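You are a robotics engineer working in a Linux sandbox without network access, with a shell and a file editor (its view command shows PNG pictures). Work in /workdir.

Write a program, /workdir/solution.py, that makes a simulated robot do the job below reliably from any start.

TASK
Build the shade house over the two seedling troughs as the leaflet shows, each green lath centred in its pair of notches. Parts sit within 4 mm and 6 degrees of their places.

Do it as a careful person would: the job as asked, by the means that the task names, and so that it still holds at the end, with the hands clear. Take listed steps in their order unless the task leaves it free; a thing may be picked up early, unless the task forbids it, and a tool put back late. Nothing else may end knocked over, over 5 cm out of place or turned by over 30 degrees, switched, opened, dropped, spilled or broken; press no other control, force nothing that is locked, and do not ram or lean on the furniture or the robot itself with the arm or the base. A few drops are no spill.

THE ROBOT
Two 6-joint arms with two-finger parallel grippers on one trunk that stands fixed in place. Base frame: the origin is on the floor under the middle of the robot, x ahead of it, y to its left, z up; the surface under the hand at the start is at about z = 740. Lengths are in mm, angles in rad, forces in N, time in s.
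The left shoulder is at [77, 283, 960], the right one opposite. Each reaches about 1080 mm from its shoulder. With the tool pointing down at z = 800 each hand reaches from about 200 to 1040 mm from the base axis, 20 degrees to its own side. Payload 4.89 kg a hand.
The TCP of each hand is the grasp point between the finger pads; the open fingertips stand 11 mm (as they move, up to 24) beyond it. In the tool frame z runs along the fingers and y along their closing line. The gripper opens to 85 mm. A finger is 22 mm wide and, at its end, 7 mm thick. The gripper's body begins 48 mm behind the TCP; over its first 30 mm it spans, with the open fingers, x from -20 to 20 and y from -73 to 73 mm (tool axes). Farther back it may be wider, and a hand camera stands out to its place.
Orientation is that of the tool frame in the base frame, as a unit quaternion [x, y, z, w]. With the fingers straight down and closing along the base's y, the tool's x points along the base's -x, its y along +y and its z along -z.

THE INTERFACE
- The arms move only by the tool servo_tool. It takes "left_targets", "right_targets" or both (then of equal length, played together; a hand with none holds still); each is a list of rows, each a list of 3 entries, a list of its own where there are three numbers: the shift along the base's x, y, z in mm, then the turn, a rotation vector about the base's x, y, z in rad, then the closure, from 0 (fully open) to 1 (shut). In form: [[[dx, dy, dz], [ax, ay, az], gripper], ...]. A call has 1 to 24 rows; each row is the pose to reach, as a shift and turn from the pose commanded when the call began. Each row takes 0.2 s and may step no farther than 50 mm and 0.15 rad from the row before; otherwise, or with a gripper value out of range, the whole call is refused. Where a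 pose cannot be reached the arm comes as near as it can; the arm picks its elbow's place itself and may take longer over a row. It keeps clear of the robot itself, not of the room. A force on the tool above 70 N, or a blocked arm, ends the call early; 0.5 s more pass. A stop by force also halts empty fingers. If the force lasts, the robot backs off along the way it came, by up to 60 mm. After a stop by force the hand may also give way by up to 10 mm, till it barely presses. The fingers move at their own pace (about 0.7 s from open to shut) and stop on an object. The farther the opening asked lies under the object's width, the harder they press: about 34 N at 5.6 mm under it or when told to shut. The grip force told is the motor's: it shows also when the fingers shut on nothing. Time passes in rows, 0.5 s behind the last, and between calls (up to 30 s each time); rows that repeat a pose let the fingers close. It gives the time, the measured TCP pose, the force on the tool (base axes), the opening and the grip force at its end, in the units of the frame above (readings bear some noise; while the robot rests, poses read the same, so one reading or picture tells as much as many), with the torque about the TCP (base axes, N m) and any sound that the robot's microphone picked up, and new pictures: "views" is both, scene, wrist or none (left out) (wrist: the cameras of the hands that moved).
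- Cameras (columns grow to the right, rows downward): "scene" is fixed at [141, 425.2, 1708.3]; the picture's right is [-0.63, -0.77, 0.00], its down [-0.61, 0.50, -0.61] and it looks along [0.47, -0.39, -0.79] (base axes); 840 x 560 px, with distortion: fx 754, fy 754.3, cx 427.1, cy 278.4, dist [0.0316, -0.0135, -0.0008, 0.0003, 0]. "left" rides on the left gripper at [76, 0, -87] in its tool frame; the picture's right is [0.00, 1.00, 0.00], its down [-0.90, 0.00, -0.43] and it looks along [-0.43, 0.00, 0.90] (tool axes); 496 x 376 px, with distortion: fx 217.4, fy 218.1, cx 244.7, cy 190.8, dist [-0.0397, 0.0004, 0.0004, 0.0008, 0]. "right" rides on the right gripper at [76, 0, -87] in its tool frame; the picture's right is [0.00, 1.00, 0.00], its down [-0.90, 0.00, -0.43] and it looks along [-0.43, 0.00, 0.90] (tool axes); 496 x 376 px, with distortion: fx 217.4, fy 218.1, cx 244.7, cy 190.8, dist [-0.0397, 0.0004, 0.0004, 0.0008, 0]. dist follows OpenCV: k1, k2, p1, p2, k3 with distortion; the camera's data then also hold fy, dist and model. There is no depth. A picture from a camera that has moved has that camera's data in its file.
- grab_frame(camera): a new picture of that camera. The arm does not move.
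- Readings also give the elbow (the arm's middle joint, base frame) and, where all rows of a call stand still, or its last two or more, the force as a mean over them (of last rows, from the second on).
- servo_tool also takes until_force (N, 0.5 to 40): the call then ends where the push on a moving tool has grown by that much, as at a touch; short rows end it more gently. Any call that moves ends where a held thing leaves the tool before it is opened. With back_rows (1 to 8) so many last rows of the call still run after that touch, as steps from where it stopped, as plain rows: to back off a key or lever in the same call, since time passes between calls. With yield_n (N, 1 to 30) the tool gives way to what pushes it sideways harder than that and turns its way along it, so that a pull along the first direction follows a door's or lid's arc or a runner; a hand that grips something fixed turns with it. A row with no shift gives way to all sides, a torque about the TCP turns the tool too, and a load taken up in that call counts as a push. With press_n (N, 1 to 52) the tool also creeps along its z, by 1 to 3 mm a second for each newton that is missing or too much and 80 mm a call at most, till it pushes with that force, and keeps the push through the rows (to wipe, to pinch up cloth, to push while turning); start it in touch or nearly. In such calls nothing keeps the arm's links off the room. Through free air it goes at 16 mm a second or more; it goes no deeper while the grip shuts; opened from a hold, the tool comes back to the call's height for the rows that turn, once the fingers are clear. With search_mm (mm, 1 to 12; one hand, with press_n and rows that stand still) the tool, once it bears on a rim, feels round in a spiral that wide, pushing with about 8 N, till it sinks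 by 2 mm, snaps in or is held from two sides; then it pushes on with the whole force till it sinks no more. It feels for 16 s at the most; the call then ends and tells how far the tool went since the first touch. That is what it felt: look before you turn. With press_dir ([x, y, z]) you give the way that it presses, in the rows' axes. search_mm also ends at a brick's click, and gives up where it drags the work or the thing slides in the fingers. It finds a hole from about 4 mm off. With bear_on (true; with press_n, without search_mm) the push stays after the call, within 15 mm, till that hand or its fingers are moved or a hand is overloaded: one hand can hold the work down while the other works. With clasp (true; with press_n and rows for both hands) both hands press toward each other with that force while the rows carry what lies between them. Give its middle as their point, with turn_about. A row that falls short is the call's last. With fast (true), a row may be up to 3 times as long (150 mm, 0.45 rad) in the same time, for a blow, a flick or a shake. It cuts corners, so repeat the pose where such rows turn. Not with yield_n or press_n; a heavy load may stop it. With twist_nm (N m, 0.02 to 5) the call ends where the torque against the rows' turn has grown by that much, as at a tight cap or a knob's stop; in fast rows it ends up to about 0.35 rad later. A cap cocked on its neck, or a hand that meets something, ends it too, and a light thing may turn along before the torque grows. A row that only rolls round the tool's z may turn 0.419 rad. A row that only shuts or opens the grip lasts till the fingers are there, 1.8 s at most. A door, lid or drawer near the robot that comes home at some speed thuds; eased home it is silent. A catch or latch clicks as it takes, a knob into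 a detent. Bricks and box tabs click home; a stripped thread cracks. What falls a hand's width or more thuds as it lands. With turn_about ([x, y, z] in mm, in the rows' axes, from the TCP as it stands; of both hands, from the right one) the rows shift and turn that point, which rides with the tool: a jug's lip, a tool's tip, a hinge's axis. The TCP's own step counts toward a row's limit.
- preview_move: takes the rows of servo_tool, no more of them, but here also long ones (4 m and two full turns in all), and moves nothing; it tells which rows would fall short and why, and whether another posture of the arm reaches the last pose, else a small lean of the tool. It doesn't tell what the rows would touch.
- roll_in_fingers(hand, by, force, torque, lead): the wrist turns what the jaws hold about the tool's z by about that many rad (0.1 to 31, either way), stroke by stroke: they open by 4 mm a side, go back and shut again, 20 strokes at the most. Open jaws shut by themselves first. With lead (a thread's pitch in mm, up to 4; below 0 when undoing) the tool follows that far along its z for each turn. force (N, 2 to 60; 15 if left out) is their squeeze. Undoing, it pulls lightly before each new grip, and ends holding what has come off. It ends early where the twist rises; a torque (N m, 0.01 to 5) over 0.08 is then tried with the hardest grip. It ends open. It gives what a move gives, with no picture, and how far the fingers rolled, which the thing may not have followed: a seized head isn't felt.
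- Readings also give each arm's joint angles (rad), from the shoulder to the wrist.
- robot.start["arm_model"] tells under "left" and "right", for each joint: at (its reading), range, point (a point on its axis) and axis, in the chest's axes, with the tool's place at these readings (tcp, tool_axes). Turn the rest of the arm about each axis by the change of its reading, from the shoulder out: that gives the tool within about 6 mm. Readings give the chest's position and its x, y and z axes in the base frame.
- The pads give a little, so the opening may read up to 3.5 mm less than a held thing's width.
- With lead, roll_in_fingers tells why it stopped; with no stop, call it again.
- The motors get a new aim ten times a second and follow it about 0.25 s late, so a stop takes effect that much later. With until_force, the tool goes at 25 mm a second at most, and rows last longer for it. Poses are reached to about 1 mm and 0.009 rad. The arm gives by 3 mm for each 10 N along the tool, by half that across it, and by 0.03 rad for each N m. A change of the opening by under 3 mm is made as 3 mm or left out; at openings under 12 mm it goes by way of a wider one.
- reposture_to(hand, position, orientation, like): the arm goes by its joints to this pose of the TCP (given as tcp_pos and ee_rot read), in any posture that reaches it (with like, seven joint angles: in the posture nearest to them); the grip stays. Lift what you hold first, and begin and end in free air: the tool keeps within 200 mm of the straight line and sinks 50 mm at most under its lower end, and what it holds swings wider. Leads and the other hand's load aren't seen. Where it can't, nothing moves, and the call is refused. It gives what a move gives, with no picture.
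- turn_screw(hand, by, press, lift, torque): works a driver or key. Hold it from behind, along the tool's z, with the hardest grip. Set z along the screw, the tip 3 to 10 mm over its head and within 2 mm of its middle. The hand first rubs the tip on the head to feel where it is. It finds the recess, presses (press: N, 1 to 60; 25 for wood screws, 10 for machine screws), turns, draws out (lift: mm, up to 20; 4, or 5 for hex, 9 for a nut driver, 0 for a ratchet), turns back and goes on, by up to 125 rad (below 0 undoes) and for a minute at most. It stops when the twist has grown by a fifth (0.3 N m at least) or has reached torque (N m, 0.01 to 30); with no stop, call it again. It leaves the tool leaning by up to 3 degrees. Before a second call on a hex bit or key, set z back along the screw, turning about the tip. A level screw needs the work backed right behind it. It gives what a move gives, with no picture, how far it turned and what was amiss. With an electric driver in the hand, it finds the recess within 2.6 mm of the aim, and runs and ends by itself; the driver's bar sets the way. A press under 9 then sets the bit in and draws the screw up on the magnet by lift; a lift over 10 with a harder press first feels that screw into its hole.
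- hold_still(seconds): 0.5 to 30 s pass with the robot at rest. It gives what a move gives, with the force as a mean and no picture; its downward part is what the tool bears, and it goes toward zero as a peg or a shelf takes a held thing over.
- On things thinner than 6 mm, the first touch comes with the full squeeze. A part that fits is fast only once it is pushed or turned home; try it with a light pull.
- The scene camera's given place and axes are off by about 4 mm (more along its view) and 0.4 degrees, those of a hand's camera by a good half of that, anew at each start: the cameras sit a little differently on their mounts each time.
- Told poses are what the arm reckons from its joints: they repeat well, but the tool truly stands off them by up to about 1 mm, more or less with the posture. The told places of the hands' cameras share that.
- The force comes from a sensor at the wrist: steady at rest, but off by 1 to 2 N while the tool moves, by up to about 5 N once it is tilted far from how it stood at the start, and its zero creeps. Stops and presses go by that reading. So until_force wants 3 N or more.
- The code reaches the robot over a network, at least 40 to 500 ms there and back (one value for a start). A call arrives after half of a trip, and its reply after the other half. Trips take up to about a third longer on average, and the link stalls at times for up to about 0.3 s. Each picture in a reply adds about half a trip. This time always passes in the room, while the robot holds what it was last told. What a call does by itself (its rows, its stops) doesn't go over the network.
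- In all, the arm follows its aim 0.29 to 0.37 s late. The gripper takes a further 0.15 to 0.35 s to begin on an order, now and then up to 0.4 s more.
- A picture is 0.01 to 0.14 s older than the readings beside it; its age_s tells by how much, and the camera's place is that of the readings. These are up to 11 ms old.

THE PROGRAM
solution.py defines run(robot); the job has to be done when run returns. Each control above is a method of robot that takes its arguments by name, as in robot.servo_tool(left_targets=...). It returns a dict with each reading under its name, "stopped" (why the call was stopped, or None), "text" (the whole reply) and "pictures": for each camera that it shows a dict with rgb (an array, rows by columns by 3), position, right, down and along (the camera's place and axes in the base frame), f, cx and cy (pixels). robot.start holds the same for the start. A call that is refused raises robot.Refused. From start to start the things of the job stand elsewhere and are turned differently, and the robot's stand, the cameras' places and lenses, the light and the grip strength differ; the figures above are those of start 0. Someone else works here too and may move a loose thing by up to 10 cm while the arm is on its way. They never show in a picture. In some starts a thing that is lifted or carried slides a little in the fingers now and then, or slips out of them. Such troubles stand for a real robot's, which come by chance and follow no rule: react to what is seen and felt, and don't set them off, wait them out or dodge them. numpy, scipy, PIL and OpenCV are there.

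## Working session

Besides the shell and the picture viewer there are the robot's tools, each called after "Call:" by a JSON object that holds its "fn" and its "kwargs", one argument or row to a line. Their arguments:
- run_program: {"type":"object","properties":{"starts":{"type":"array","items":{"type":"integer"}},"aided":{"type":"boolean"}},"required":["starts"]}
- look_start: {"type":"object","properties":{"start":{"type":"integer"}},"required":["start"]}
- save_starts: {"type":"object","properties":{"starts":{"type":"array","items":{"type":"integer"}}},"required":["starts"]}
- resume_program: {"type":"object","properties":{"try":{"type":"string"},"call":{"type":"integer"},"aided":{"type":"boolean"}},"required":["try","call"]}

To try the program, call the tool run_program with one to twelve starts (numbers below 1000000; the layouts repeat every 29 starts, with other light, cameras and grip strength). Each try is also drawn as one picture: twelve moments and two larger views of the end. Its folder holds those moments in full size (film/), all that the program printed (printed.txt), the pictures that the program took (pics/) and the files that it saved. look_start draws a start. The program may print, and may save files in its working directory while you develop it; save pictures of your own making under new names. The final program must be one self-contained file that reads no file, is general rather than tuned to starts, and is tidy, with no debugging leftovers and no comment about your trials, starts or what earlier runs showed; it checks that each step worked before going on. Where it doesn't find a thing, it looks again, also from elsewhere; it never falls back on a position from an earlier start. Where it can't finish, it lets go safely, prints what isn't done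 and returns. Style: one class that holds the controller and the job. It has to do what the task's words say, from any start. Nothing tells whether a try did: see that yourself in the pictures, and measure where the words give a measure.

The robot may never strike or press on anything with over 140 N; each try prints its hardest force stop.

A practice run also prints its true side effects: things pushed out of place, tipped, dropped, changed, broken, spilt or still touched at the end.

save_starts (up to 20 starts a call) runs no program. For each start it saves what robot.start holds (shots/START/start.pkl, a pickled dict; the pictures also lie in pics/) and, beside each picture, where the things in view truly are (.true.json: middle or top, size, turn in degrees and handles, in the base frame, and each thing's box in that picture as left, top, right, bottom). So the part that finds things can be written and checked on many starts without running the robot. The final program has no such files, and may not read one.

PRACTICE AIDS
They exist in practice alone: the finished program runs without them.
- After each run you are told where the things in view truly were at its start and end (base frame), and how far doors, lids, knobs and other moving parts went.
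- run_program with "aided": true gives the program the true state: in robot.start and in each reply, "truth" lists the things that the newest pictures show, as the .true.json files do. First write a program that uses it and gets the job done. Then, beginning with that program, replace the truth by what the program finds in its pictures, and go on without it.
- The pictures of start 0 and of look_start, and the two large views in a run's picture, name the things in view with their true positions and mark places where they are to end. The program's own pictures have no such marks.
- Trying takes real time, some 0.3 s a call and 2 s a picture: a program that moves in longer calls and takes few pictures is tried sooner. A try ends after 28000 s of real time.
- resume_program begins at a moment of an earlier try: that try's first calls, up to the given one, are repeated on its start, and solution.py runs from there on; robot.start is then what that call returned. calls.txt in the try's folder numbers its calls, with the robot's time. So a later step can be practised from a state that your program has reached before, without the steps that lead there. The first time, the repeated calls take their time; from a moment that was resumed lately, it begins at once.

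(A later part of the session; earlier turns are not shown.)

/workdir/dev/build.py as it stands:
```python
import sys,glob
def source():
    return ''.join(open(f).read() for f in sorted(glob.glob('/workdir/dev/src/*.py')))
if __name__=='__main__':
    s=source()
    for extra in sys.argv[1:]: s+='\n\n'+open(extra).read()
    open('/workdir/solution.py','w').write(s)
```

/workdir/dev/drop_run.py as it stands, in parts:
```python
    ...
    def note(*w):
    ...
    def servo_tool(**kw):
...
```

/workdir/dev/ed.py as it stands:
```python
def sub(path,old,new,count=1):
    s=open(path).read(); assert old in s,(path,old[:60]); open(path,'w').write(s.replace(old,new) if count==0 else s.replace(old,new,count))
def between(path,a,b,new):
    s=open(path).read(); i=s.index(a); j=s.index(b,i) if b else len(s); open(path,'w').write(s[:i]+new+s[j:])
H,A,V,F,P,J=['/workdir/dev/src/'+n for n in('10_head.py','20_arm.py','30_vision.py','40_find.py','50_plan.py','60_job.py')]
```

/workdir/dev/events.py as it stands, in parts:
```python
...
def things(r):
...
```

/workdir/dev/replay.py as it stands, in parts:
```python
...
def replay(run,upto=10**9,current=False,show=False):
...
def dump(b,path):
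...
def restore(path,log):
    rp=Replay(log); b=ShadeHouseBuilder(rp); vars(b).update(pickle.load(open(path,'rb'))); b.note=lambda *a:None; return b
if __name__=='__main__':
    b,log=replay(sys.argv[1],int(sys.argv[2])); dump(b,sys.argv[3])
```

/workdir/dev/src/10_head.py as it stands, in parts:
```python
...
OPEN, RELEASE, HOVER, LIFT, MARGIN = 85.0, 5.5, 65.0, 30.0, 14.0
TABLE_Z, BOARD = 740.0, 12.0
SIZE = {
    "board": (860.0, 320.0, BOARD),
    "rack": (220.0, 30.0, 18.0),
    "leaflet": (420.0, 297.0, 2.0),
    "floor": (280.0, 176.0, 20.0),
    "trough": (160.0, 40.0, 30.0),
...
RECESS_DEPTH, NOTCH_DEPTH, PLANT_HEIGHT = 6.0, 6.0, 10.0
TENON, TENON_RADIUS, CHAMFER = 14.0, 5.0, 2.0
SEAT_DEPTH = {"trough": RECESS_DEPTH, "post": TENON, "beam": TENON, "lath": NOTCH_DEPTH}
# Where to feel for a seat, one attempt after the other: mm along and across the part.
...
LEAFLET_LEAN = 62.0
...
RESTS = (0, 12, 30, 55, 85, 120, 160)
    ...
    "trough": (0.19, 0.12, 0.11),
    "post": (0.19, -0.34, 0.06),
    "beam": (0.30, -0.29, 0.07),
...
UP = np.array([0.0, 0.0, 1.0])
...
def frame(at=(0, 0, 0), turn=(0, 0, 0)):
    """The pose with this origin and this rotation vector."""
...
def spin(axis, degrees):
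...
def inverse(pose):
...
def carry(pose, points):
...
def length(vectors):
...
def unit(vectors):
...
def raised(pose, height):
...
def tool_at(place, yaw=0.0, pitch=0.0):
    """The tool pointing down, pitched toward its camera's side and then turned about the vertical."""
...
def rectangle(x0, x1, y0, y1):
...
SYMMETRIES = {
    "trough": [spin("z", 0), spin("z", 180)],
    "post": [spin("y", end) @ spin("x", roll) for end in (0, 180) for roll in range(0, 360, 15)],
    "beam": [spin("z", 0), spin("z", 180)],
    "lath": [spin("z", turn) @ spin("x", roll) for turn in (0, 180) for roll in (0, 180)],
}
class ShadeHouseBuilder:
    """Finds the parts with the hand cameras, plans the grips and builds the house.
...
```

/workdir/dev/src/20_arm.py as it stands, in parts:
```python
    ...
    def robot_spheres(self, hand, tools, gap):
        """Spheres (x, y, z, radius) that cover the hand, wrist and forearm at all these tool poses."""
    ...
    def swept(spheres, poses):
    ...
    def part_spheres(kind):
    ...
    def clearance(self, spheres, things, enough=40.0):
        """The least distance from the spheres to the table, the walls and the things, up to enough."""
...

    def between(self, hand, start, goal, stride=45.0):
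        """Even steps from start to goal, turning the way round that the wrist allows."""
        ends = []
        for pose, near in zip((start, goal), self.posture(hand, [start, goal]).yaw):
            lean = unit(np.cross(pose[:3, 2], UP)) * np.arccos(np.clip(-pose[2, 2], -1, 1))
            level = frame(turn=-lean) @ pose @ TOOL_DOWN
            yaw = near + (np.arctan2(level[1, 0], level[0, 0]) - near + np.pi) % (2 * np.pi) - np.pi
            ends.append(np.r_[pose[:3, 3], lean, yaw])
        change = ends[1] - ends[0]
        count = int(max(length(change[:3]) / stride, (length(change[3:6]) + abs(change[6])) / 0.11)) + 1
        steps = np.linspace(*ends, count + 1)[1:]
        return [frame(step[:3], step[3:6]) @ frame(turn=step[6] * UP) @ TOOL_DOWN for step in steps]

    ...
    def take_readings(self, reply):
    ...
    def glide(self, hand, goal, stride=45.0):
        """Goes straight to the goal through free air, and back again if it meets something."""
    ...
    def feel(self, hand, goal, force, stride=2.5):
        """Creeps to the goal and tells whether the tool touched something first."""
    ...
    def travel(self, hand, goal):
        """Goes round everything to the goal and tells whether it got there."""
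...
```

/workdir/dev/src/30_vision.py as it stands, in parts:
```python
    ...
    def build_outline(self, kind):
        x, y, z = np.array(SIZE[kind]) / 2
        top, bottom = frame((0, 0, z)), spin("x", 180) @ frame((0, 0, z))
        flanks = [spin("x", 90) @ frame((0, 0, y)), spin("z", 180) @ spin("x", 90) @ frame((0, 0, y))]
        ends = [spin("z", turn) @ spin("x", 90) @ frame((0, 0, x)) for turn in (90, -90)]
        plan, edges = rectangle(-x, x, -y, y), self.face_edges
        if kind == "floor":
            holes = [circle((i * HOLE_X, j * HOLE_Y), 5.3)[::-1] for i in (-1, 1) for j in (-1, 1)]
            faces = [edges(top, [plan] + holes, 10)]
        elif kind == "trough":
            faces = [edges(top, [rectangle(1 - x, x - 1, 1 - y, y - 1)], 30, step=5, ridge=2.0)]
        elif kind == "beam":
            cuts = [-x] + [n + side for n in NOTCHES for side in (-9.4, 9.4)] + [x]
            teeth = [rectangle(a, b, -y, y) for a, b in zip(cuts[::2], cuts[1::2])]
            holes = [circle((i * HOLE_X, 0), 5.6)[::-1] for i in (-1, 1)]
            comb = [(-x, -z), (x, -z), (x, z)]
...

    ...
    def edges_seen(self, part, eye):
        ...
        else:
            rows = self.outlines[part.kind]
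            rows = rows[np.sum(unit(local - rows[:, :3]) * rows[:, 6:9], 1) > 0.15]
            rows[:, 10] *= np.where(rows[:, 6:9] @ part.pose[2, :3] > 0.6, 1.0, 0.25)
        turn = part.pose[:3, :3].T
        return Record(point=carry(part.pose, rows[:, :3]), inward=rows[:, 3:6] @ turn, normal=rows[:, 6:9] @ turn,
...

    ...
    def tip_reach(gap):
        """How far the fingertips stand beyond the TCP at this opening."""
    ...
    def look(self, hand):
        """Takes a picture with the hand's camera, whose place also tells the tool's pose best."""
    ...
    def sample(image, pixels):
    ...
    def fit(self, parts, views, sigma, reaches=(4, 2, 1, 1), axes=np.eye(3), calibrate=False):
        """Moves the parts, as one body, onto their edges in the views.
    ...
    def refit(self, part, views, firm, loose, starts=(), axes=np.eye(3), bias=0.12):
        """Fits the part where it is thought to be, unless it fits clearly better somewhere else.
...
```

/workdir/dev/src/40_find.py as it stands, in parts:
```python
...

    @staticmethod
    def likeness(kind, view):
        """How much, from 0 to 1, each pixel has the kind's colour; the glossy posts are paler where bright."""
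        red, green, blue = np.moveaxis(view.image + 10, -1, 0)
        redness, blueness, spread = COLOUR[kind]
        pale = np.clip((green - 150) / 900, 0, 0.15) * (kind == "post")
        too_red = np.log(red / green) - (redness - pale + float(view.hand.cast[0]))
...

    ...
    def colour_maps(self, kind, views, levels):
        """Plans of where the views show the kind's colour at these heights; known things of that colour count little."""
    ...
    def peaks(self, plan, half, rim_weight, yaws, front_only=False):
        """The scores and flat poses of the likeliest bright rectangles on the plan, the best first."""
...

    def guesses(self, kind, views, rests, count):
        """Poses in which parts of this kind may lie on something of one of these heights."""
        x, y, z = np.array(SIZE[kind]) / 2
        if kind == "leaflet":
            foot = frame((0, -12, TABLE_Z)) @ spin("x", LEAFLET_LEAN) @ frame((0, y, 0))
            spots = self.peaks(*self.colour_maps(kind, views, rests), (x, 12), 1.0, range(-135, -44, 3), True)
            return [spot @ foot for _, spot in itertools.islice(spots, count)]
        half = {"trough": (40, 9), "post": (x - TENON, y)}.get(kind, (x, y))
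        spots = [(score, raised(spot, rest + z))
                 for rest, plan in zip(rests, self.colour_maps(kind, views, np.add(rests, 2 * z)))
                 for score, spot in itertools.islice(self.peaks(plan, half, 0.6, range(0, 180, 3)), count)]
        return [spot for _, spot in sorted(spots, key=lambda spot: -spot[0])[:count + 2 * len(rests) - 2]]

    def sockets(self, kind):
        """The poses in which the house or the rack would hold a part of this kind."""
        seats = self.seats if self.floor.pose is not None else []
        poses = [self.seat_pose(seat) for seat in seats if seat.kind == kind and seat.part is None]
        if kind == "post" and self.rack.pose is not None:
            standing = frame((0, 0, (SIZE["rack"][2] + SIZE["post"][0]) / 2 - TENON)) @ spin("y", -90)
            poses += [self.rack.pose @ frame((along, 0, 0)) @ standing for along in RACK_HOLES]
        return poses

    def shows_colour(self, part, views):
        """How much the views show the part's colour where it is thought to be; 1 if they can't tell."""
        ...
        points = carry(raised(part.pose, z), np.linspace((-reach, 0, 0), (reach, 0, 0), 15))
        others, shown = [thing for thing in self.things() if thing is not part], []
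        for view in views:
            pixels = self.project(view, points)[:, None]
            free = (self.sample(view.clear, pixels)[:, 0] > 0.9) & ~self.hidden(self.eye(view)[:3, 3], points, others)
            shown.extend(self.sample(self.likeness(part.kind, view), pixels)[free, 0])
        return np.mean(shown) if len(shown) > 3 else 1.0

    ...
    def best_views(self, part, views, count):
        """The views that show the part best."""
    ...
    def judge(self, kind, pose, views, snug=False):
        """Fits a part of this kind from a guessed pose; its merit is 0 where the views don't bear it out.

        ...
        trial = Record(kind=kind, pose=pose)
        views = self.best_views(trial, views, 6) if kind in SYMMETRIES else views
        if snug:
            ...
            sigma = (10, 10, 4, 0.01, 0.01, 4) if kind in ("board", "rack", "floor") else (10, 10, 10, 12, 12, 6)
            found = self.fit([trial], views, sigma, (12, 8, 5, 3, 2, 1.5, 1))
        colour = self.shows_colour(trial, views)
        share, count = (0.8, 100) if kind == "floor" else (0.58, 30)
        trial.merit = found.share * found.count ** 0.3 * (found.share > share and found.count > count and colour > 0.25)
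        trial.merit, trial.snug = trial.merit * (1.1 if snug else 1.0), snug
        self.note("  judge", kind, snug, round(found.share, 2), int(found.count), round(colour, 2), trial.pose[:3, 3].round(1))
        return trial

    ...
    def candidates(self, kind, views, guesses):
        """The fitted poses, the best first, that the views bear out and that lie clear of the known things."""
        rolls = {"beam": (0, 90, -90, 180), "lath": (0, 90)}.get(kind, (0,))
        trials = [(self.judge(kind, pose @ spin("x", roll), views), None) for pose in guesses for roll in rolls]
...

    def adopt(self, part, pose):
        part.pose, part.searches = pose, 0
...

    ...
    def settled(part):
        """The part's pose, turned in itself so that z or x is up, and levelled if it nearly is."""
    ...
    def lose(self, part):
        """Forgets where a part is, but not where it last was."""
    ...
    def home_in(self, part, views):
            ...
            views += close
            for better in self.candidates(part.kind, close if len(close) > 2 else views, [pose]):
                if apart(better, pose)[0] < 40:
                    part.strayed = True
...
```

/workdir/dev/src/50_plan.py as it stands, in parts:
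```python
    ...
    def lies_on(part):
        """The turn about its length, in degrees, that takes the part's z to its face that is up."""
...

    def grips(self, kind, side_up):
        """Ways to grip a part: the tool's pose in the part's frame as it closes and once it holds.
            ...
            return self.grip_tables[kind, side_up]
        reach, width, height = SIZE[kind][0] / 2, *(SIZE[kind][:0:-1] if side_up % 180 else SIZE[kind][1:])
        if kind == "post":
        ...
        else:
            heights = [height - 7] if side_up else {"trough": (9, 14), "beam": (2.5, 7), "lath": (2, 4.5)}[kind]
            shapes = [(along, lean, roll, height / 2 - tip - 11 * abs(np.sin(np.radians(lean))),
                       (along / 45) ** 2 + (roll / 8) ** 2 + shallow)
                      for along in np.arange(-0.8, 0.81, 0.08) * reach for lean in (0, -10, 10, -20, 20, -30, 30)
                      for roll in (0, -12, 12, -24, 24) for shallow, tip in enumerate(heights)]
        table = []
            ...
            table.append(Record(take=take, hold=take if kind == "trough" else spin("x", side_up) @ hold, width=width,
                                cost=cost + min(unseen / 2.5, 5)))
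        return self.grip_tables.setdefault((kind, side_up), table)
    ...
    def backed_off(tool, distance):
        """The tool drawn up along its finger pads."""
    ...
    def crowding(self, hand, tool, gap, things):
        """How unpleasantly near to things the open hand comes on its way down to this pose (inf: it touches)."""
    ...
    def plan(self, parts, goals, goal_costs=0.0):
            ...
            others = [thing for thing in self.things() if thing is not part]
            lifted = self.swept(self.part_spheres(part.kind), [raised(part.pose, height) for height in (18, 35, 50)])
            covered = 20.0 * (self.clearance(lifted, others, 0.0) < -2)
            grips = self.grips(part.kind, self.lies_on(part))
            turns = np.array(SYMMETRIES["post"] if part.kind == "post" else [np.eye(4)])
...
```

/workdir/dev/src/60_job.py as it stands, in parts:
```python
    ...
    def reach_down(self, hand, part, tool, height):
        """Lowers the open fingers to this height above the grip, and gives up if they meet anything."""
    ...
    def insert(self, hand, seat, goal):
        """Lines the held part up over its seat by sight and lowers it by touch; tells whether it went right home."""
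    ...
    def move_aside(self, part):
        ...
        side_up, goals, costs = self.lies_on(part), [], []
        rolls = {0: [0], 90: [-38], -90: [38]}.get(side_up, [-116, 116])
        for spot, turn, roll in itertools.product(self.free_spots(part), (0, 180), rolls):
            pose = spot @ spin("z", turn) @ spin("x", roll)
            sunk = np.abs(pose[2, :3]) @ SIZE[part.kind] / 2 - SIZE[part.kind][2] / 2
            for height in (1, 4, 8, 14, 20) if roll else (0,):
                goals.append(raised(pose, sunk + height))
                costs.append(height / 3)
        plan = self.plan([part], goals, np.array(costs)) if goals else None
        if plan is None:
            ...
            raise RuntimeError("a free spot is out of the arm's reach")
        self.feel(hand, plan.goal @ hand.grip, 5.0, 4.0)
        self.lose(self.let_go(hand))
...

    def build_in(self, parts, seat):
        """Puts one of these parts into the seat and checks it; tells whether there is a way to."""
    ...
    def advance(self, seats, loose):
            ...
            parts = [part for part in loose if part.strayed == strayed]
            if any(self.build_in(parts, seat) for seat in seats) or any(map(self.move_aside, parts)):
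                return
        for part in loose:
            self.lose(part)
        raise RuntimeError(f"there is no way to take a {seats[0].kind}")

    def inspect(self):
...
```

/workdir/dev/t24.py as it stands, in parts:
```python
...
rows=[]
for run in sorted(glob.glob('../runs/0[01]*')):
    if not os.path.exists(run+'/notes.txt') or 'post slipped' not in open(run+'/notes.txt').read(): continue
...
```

```bash
cd /workdir && cat > dev/drag_run.py <<'EOF'
def run(robot):
    b = ShadeHouseBuilder(robot); b.note = lambda *a: None
    def truth(h, key):
        r = robot.grab_frame(camera=h.name); tr = r['truth']; tr = tr.get('things', tr) if isinstance(tr, dict) else tr
        return [(t['centre'], t.get('yaw'), t.get('tilt')) for t in tr if key in t['name'] and length(np.array(t['centre']) - h.tool[:3, 3]) < 130]
    h = b.hands['right']; h.opening = 0.0
    for key, at, top, move, force, yaw in (('lath', (690, -402), 763, (0, -30, 0), 5, 0), ('lath', (645, -314), 763, (40, 0, 0), 10, 0), ('beam', (496, -112), 770, (-25, 0, 0), 5, 0), ('beam', (549, 0), 770, (0, -40, 0), 12, 0)):
        b.glide(h, raised(h.tool, 900 - h.tool[2, 3]))
        b.glide(h, tool_at((*at, 900), yaw)); b.glide(h, tool_at((*at, top + 34), yaw))
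        print(key, 'before', truth(h, key))
        b.feel(h, raised(h.tool, -16), 4.0); print(h.tool[:3, 3].round(1))
        rows = [[(np.array(move) * s).tolist(), [0, 0, 0], 1.0] for s in np.linspace(0.1, 1, 10)]
        r = robot.servo_tool(right_targets=rows, press_n=force); b.take_readings(r); print(r['stopped'], r['right_wrist_force'], h.tool[:3, 3].round(1))
        b.glide(h, raised(h.tool, 30)); print('after', truth(h, key))
EOF
python dev/build.py dev/drag_run.py
```

```text
(no output)
```

Call:
{"fn": "run_program", "kwargs": {
  "starts": [0],
  "aided": true
}}

```text
start 0: the program ran to its end; ended at 49 s after 32 calls; force stops 0; side effects: none; picture: runs/014_start0/film.png
truly, at the start (base frame, mm): seedling trough middle [495.0, 376.0, 772.0], turned 87.0 degrees; seedling trough middle [607.0, 340.0, 772.0], turned 87.0 degrees; round post middle [725.0, 388.0, 825.0], turned -90.0 degrees; round post middle [725.0, 328.0, 825.0], turned -90.0 degrees; round post middle [725.0, 268.0, 825.0], turned -90.0 degrees; round post middle [725.0, 208.0, 825.0], turned -90.0 degrees; notched beam middle [549.0, -2.0, 761.0], turned -90.0 degrees; notched beam middle [496.0, -2.0, 761.0], turned -90.0 degrees; green lath middle [645.0, -182.0, 757.0], turned -90.0 degrees; green lath middle [645.0, -226.0, 757.0], turned -90.0 degrees; green lath middle [645.0, -270.0, 757.0], turned -90.0 degrees; green lath middle [645.0, -314.0, 757.0], turned -90.0 degrees; green lath middle [645.0, -358.0, 757.0], turned -90.0 degrees; green lath middle [645.0, -402.0, 757.0], turned -90.0 degrees; shade house leaflet middle [929.0, -90.0, 873.0], turned -88.0 degrees; shade house floor middle [680.0, -2.0, 762.0], turned -90.0 degrees
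truly, at the end (base frame, mm): seedling trough middle [495.0, 376.0, 772.0], turned 87.0 degrees; seedling trough middle [607.0, 340.0, 772.0], turned 87.0 degrees; round post middle [725.0, 388.0, 825.0], turned -90.0 degrees; round post middle [725.0, 328.0, 825.0], turned -90.0 degrees; round post middle [725.0, 268.0, 825.0], turned -90.0 degrees; round post middle [725.0, 208.0, 825.0], turned -90.0 degrees; notched beam middle [549.0, -19.0, 761.0], turned -90.0 degrees; notched beam middle [496.0, -2.0, 761.0], turned -90.0 degrees; green lath middle [645.0, -182.0, 757.0], turned -90.0 degrees; green lath middle [645.0, -226.0, 757.0], turned -90.0 degrees; green lath middle [645.0, -270.0, 757.0], turned -90.0 degrees; green lath middle [602.0, -294.0, 757.0], turned -89.0 degrees; green lath middle [645.0, -358.0, 757.0], turned -90.0 degrees; green lath middle [645.0, -402.0, 757.0], turned -90.0 degrees; black potting board middle [625.0, -2.0, 755.0], turned -90.0 degrees; shade house floor middle [680.0, -2.0, 762.0], turned -90.0 degrees
lath before [([645.0, -314.0, 757.0], -90.0, 0), ([645.0, -358.0, 757.0], -90.0, 0), ([645.0, -402.0, 757.0], -90.0, 0)]
[ 690.9 -401.9  787. ]
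None [0.5, 0.4, 0.1] [ 690.9 -432.2  780.1]
after [([645.0, -358.0, 757.0], -90.0, 0), ([645.0, -402.0, 757.0], -90.0, 0)]
lath before [([645.0, -226.0, 757.0], -90.0, 0), ([645.0, -270.0, 757.0], -90.0, 0), ([602.0, -296.0, 757.0], -90.0, 0), ([645.0, -358.0, 757.0], -90.0, 0), ([645.0, -402.0, 757.0], -90.0, 0)]
[ 645.7 -314.   781. ]
None [-11.6, 0.1, 13.3] [ 683.2 -313.8  776.3]
after [([645.0, -226.0, 757.0], -90.0, 0), ([645.0, -270.0, 757.0], -90.0, 0), ([602.0, -294.0, 757.0], -89.0, 0), ([645.0, -358.0, 757.0], -90.0, 0), ([645.0, -402.0, 757.0], -90.0, 0)]
beam before [([549.0, -2.0, 761.0], -90.0, 0), ([496.0, -2.0, 761.0], -90.0, 0)]
[ 495.8 -112.   793.9]
None [-0.1, -1.8, 5.1] [ 470.4 -111.8  795.2]
after [([496.0, -2.0, 761.0], -90.0, 0)]
beam before [([549.0, -2.0, 761.0], -90.0, 0), ([496.0, -2.0, 761.0], -90.0, 0)]
[ 5.495e+02 -4.000e-01  7.939e+02]
None [-1.1, 3.4, 10.6] [550.2 -38.8 788.4]
after [([549.0, -19.0, 761.0], -90.0, 0), ([496.0, -2.0, 761.0], -90.0, 0)]
```

```bash
cd /workdir/dev && cp -r src src_v13 && python - <<'EOF'
from ed import *
# colours
sub(H,'"post": (0.19, -0.34, 0.06),','"post": (0.23, -0.40, 0.065),')
sub(F,'pale = np.clip((green - 150) / 900, 0, 0.15) * (kind == "post")','pale = np.clip((green - 140) / 650, 0, 0.19) * (kind == "post")')
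sub(H,'''TENON, TENON_RADIUS, CHAMFER = 14.0, 5.0, 2.0
''','''TENON, TENON_RADIUS, CHAMFER, TAPER = 14.0, 5.0, 2.0, 2.0
''')
# trough walls
sub(V,'''            faces = [edges(top, [rectangle(1 - x, x - 1, 1 - y, y - 1)], 30, step=5, ridge=2.0)]
''','''            wall = frame((0, TAPER / 2 - y, 0)) @ spin("x", 90 + np.degrees(TAPER / 2 / z))
            faces = [edges(top, [rectangle(1 - x, x - 1, 1 - y, y - 1)], 30, step=5, ridge=2.0),
                     edges(bottom, [rectangle(TAPER - x, x - TAPER, TAPER - y, y - TAPER)], 30)]
            faces += [edges(spin("z", turn) @ wall, [[(TAPER - x, -z), (x - TAPER, -z), (x, z), (-x, z)]], 25) for turn in (0, 180)]
''')
sub(V,'''            rows = self.outlines[part.kind]
            rows = rows[np.sum(unit(local - rows[:, :3]) * rows[:, 6:9], 1) > 0.15]
            rows[:, 10] *= np.where(rows[:, 6:9] @ part.pose[2, :3] > 0.6, 1.0, 0.25)
''','''            rows = self.outlines[part.kind].copy()
            upward = rows[:, 6:9] @ part.pose[2, :3]
            rows[:, 10] *= np.where(upward > 0.6, 1.0, 0.25)
            facing = np.sum(unit(local - rows[:, :3]) * rows[:, 6:9], 1) > 0.15
            rows = rows[facing & ((part.kind != "trough") | (upward > upward.max() - 1e-6))]
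''')
between(F,'    def guesses(','    def sockets(','''    def guesses(self, kind, views, rests, count):
        """Poses in which parts of this kind may lie on something of one of these heights."""
        x, y, z = np.array(SIZE[kind]) / 2
        if kind == "leaflet":
            foot = frame((0, -12, TABLE_Z)) @ spin("x", LEAFLET_LEAN) @ frame((0, y, 0))
            spots = self.peaks(*self.colour_maps(kind, views, rests), (x, 12), 1.0, range(-135, -44, 3), True)
            return [spot @ foot for _, spot in itertools.islice(spots, count)]
        looks = {"trough": [(kind, (40, 9), z, (0,)), ("leaflet", (x, z), y, (94, -94, 180))],
                 "post": [(kind, (x - TENON, y), z, (0,))],
                 "beam": [(kind, (x, y), z, (0, 90, -90, 180))],
                 "lath": [(kind, (x, y), z, (0, 90))]}.get(kind, [(kind, (x, y), z, (0,))])
        poses = []
        for colour, half, middle, rolls in looks:
            spots = [(score, raised(spot, rest + middle))
                     for rest, plan in zip(rests, self.colour_maps(colour, views, np.add(rests, 2 * middle)))
                     for score, spot in itertools.islice(self.peaks(plan, half, 0.6, range(0, 180, 3)), count)]
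            spots = sorted(spots, key=lambda spot: -spot[0])[:count + 2 * len(rests) - 2]
            poses += [spot @ spin("x", roll) for _, spot in spots for roll in rolls]
        return poses

''')
sub(F,'''        others, shown = [thing for thing in self.things() if thing is not part], []
''','''        others, shown = [thing for thing in self.things() if thing is not part], []
        colour = "leaflet" if part.kind == "trough" and self.lies_on(part) else part.kind
''')
sub(F,"self.sample(self.likeness(part.kind, view), pixels)[free, 0]","self.sample(self.likeness(colour, view), pixels)[free, 0]")
sub(F,'''            found = self.fit([trial], views, sigma, (12, 8, 5, 3, 2, 1.5, 1))
''','''            found = self.fit([trial], views, sigma, (12, 8, 5, 3, 2, 1.5, 1))
            if kind in SYMMETRIES and found.share > 0.35 and self.shows_colour(trial, views) > 0.2:
                found = self.refit(trial, views, (1, 1, 1, 1, 1, 1), (5, 5, 5, 5, 5, 3))
''')
sub(F,"self.best_views(trial, views, 6) if kind","self.best_views(trial, views, 5) if kind")
between(F,'        rolls = {"beam": (0, 90, -90, 180)','    def adopt(','''        trials = [(self.judge(kind, pose, views), None) for pose in guesses]
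        trials += [(self.judge(kind, pose, views, snug), kind) for pose in self.sockets(kind) for snug in (True, False)]
        for trial, rivals in sorted(trials, key=lambda pair: -pair[0].merit):
            if trial.merit and (kind not in SYMMETRIES or self.room_for(kind, [trial.pose], self.things(rivals)) > -8):
                yield self.settled(trial)

''')
sub(F,'''        trial.merit = found.share * found.count ** 0.3 * (found.share > share and found.count > count and colour > 0.25)
        trial.merit, trial.snug = trial.merit * (1.1 if snug else 1.0), snug
''','''        sure = found.share > share and found.count > count and colour > 0.2
        trial.merit = sure * found.share * found.count ** 0.3 * (1.1 if snug else 1.0)
''')
sub(F,'''            for better in self.candidates(part.kind, close if len(close) > 2 else views, [pose]):
''','''            rolled = [pose @ spin("x", roll) for roll in range(0, 1 if part.kind == "post" else 360, 90)]
            for better in self.candidates(part.kind, close if len(close) > 2 else views, rolled):
''')
sub(A,'''    def between(self, hand''','''    def room_for(self, kind, poses, things, enough=40.0):
        """The clearance of a part of this kind at all these poses."""
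        return self.clearance(self.swept(self.part_spheres(kind), poses), things, enough)

    def between(self, hand''')
sub(P,'''            lifted = self.swept(self.part_spheres(part.kind), [raised(part.pose, height) for height in (18, 35, 50)])
            covered = 20.0 * (self.clearance(lifted, others, 0.0) < -2)
''','''            lifted = [raised(part.pose, height) for height in (18, 35, 50)]
            covered = 20.0 * (self.room_for(part.kind, lifted, others, 0.0) < -2)
''')
# tipping
sub(P,'''    def grips(self, kind, side_up):''','''    @staticmethod
    def section(kind, side_up):
        """The width and height of a part that lies with this face up."""
        return SIZE[kind][:0:-1] if side_up % 180 else SIZE[kind][1:]

    def grips(self, kind, side_up):''')
sub(P,"reach, width, height = SIZE[kind][0] / 2, *(SIZE[kind][:0:-1] if side_up % 180 else SIZE[kind][1:])","reach, width, height = SIZE[kind][0] / 2, *self.section(kind, side_up)")
sub(P,'''            heights = [height - 7] if side_up else {"trough": (9, 14), "beam": (2.5, 7), "lath": (2, 4.5)}[kind]
''','''            heights, leans = {"trough": (9, 14), "beam": (2.5, 7), "lath": (2, 4.5)}[kind], (0, -10, 10, -20, 20, -30, 30)
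            if side_up:
                heights, leans = [height - (9 if kind == "trough" else 5.5)], leans[:3]
''')
sub(P,"* reach for lean in (0, -10, 10, -20, 20, -30, 30)\n","* reach for lean in leans\n")
sub(P,"cost=cost + min(unseen / 2.5, 5)))","cost=cost + min(unseen / 2.5, 0 if side_up else 5)))")
sub(J,'''        rolls = {0: [0], 90: [-38], -90: [38]}.get(side_up, [-116, 116])
''','''        tilt = min(np.degrees(np.arctan2(*self.section(part.kind, side_up))) + 10, 57)
        rolls = {0: [0], 90: [tilt - 90], -90: [90 - tilt]}.get(side_up, [tilt - 180, 180 - tilt])
''')
sub(J,'''            for height in (1, 4, 8, 14, 20) if roll else (0,):
                goals.append(raised(pose, sunk + height))
                costs.append(height / 3)
''','''            for height in (0, 2, 4) if roll else (0,):
                goals.append(raised(pose, sunk + height))
                costs.append(height / 2)
''')
sub(J,"self.feel(hand, plan.goal @ hand.grip, 5.0, 4.0)","self.feel(hand, raised(plan.goal @ hand.grip, -8), 4.0)")
# pushing
s=open(P).read()
open(P,'w').write(s.rstrip('\n')+'''

    def freedom(self, part, pose, things):
        """How much of the part, its middle counting most, would have room for a finger on either side."""
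        aside = unit(np.cross(pose[:3, 0], UP)) * (self.section(part.kind, self.lies_on(part))[0] / 2 + 7)
        shares = np.linspace(-0.4, 0.4, 9)
        places = carry(raised(pose, 4), np.outer(shares, (SIZE[part.kind][0], 0, 0)))
        room = [self.clearance(np.c_[[place - aside, place + aside], (6, 6)], things, 1.0) for place in places]
        return np.greater(room, 0) @ (1 - 2 * np.abs(shares))

    def plan_push(self, part):
        """The best push with shut fingers on one end of a part that is hemmed in; None if none helps."""
        others = [thing for thing in self.things() if thing is not part]
        upright = [thing for thing in others if thing is not self.board]
        hemmed, best = self.freedom(part, part.pose, upright), Record(cost=np.inf)
        for end, distance in itertools.product((-1, 1), range(40, 201, 40)):
            ahead = -end * unit(part.pose[:3, 0] * (1, 1, 0))
            way = [frame(step * ahead) for step in range(10, distance + 1, 10)]
            moved = way[-1] @ part.pose
            gain = self.freedom(part, moved, upright) - hemmed - distance / 100
            inside = np.abs(carry(inverse(self.board.pose), moved[:3, 3])) < np.divide(SIZE["board"], 2) - 30
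            on_board = inside[:2].all() or part.pose[2, 3] < TABLE_Z + BOARD
            if gain < 0 or not on_board or self.room_for(part.kind, [raised(step @ part.pose, 4) for step in way], others) < -4:
                continue
            butt = carry(part.pose, np.array([end * SIZE[part.kind][0] / 2, 0, 0])) - 15 * ahead
            shapes = list(itertools.product((0, 180, 90, 270), (0, -3, 3, -6, 6), (-2, 1.5)))
            yaw = np.degrees(np.arctan2(ahead[1], ahead[0]))
            tools = np.array([tool_at(butt + across * np.cross(ahead, UP) + (self.tip_reach(0) + height) * UP, yaw + turn)
                              for turn, across, height in shapes])
            for hand in self.hands.values():
                strains = self.strain(hand, np.stack([tools, way[-1] @ tools])).max(0)
                for tool, strain, (_, across, height) in zip(tools, strains, shapes):
                    cost = strain + abs(across) / 3 + height / 3 - 4 * gain
                    if (cost < best.cost and self.crowding(hand, tool, 0, self.things()) < np.inf
                            and self.clearance(self.robot_spheres(hand, np.array(way) @ tool, 0), others) > 0.5):
                        best = Record(cost=cost, hand=hand, start=tool, end=way[-1] @ tool, moved=moved)
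        return best if best.cost < np.inf else None

''')
sub(J,'''    def build_in(self, parts, seat):''','''    def push_free(self, part):
        """Pushes a part along its length to where it lies freer; tells whether there is a way to."""
        plan = self.plan_push(part)
        if plan is None:
            return False
        hand = plan.hand
        hand.opening = 0.0
        hand.tried.append(plan.start)
        self.note("push", part.kind, part.pose[:3, 3].round(), plan.moved[:3, 3].round())
        if not self.travel(hand, self.backed_off(plan.start, HOVER)):
            raise RuntimeError(f"a {part.kind} is out of the arm's reach")
        self.reach_down(hand, part, plan.start, 0.0)
        self.feel(hand, plan.end, 8.0, 5.0)
        self.glide(hand, frame(6 * unit((plan.start - plan.end)[:3, 3])) @ hand.tool)
        self.glide(hand, self.backed_off(hand.tool, HOVER), 15.0)
        part.pose = plan.moved
        self.lose(part)
        return True

    def build_in(self, parts, seat):''')
sub(J,'''            if any(self.build_in(parts, seat) for seat in seats) or any(map(self.move_aside, parts)):
                return
        for part in loose:
''','''            if any(self.build_in(parts, seat) for seat in seats) or any(map(self.move_aside, parts)):
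                return
        if any(map(self.push_free, loose)):
            return
        for part in loose:
''')
EOF
cat > t25.py <<'EOF'
"""offline search test: state at call A (old source), views A..B, current code"""
from replay import *
from events import things
def case(run,a,z,kind):
    b,log=replay('../runs/'+run,a); dump(b,'/tmp/s.pkl'); b=restore('/tmp/s.pkl',log); V=[]
    for i in range(a,z+1):
        if log[i][0]=='grab_frame': b.robot.i=i-1; V.append(b.look(b.hands[log[i][1]['camera']]))
    tr={tuple(t['centre']):(t.get('yaw'),t.get('tilt')) for i in range(a,z+1) for t in things(log[i][2]) if kind in t['name'] and not any(length(p.pose[:3,3]-t['centre'])<6 for p in b.things(kind))}
    out=[]; b.note=lambda *w: out.append(w); t0=time.time()
    c=list(b.candidates(kind,V,b.guesses(kind,V,TABLE_Z+np.array(RESTS),3)))
    print(run,kind,len(V),'truth',tr,'%.0fs'%(time.time()-t0)); 
    for p in c[:4]: print('   ',p[:3,3].round(1),p[:3,0].round(2),p[:3,2].round(2))
    print('   ',sorted([w[3:6] for w in out],reverse=True)[:8])
    return b,V,c
if __name__=='__main__':
    for spec in sys.argv[1:]:
        r,a,z,k=spec.split(':'); case(r,int(a),int(z),k)
EOF
grep -n "slipped" ../runs/013_start1{49,55,42}/notes.txt
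```

```text
../runs/013_start149/notes.txt:130:[101] PRINT Setback: a post slipped out of the fingers
../runs/013_start155/notes.txt:117:[63] PRINT Setback: a trough slipped out of the fingers
../runs/013_start142/notes.txt:124:[82] PRINT Setback: a trough slipped out of the fingers
../runs/013_start142/notes.txt:153:[136] PRINT Setback: a post slipped out of the fingers
../runs/013_start142/notes.txt:250:[218] PRINT Setback: a post slipped out of the fingers
../runs/013_start142/notes.txt:311:[275] PRINT Setback: a post slipped out of the fingers
```

```bash
cd /workdir/dev && (python t25.py 013_start149:102:115:post & python t25.py 013_start155:64:77:trough & wait) 2>&1 | cut -c1-250; python t25.py 013_start142:137:149:post 013_start142:276:287:post | cut -c1-250
```

```text
013_start155 trough 5 truth {(562.0, 280.0, 771.0): (-66.0, 86)} 25s
    [567.5 282.1 769.4] [-0.41  0.91 -0.  ] [-0.91 -0.41  0.  ]
    [567.5 282.1 769.3] [-0.41  0.91 -0.  ] [-0.91 -0.41  0.  ]
    [567.5 282.1 769.4] [-0.41  0.91 -0.  ] [-0.91 -0.41  0.  ]
    [567.5 282.1 769.4] [-0.41  0.91 -0.  ] [-0.91 -0.41  0.  ]
    [(np.float64(0.98), 202, np.float32(1.0)), (np.float64(0.98), 202, np.float32(1.0)), (np.float64(0.98), 202, np.float32(1.0)), (np.float64(0.98), 202, np.float32(1.0)), (np.float64(0.98), 202, np.float32(1.0)), (np.float64(0.98), 202, np.float32(
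013_start149 post 5 truth {(638.0, 172.0, 781.0): (22.0, 90)} 32s
    [636.8 172.1 780.1] [-0.38  0.92 -0.  ] [-0.  0.  1.]
    [636.8 172.1 780.1] [-0.38  0.92 -0.  ] [-0.  0.  1.]
    [(np.float64(0.99), 58, 1.0), (np.float64(0.99), 57, 1.0), (np.float64(0.95), 62, 1.0), (np.float64(0.94), 32, 1.0), (np.float64(0.93), 61, 1.0), (np.float64(0.93), 32, 1.0), (np.float64(0.83), 173, np.float32(0.71)), (np.float64(0.83), 173, np.f
013_start142 post 4 truth {(737.0, -169.0, 778.0): (145.0, 96)} 22s
    [ 735.9 -170.3  777.9] [0.14 0.98 0.11] [-0.02 -0.11  0.99]
    [ 735.9 -170.3  777.9] [0.14 0.98 0.11] [-0.02 -0.11  0.99]
    [ 735.9 -170.3  777.9] [0.14 0.98 0.11] [-0.02 -0.11  0.99]
    [(np.float64(1.0), 11, np.float32(0.99)), (np.float64(1.0), 9, 1.0), (np.float64(1.0), 8, 1.0), (np.float64(0.99), 54, 1.0), (np.float64(0.99), 52, 1.0), (np.float64(0.9), 194, np.float32(0.93)), (np.float64(0.9), 194, np.float32(0.93)), (np.floa
013_start142 post 4 truth {(998.0, 274.0, 749.0): (-133.0, 90), (743.0, -170.0, 778.0): (157.0, 96)} 22s
    [ 743.4 -171.8  775.5] [-0.12  0.99  0.11] [ 0.05 -0.1   0.99]
    [ 743.6 -174.1  776.2] [-0.12  0.99  0.06] [ 0.01 -0.06  1.  ]
    [ 743.5 -174.2  777.8] [-0.12  0.99  0.03] [-0.01 -0.03  1.  ]
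    [ 742.7 -174.4  784.7] [-0.11  0.99 -0.08] [-0.    0.08  1.  ]
    [(np.float64(0.91), 58, 1.0), (np.float64(0.88), 43, 1.0), (np.float64(0.8), 148, np.float32(1.0)), (np.float64(0.73), 20, 1.0), (np.float64(0.69), 130, np.float32(0.99)), (np.float64(0.69), 47, np.float32(0.96)), (np.float64(0.64), 120, np.float
```

```bash
cd /workdir && python - <<'EOF'
import sys; sys.path.insert(0,'dev')
from ed import *
sub(P,'(9 if kind == "trough" else 5.5)','(7 if kind == "trough" else 5.5)')
EOF
python dev/build.py dev/rec.py dev/drop_run.py
```

```text
(no output)
```

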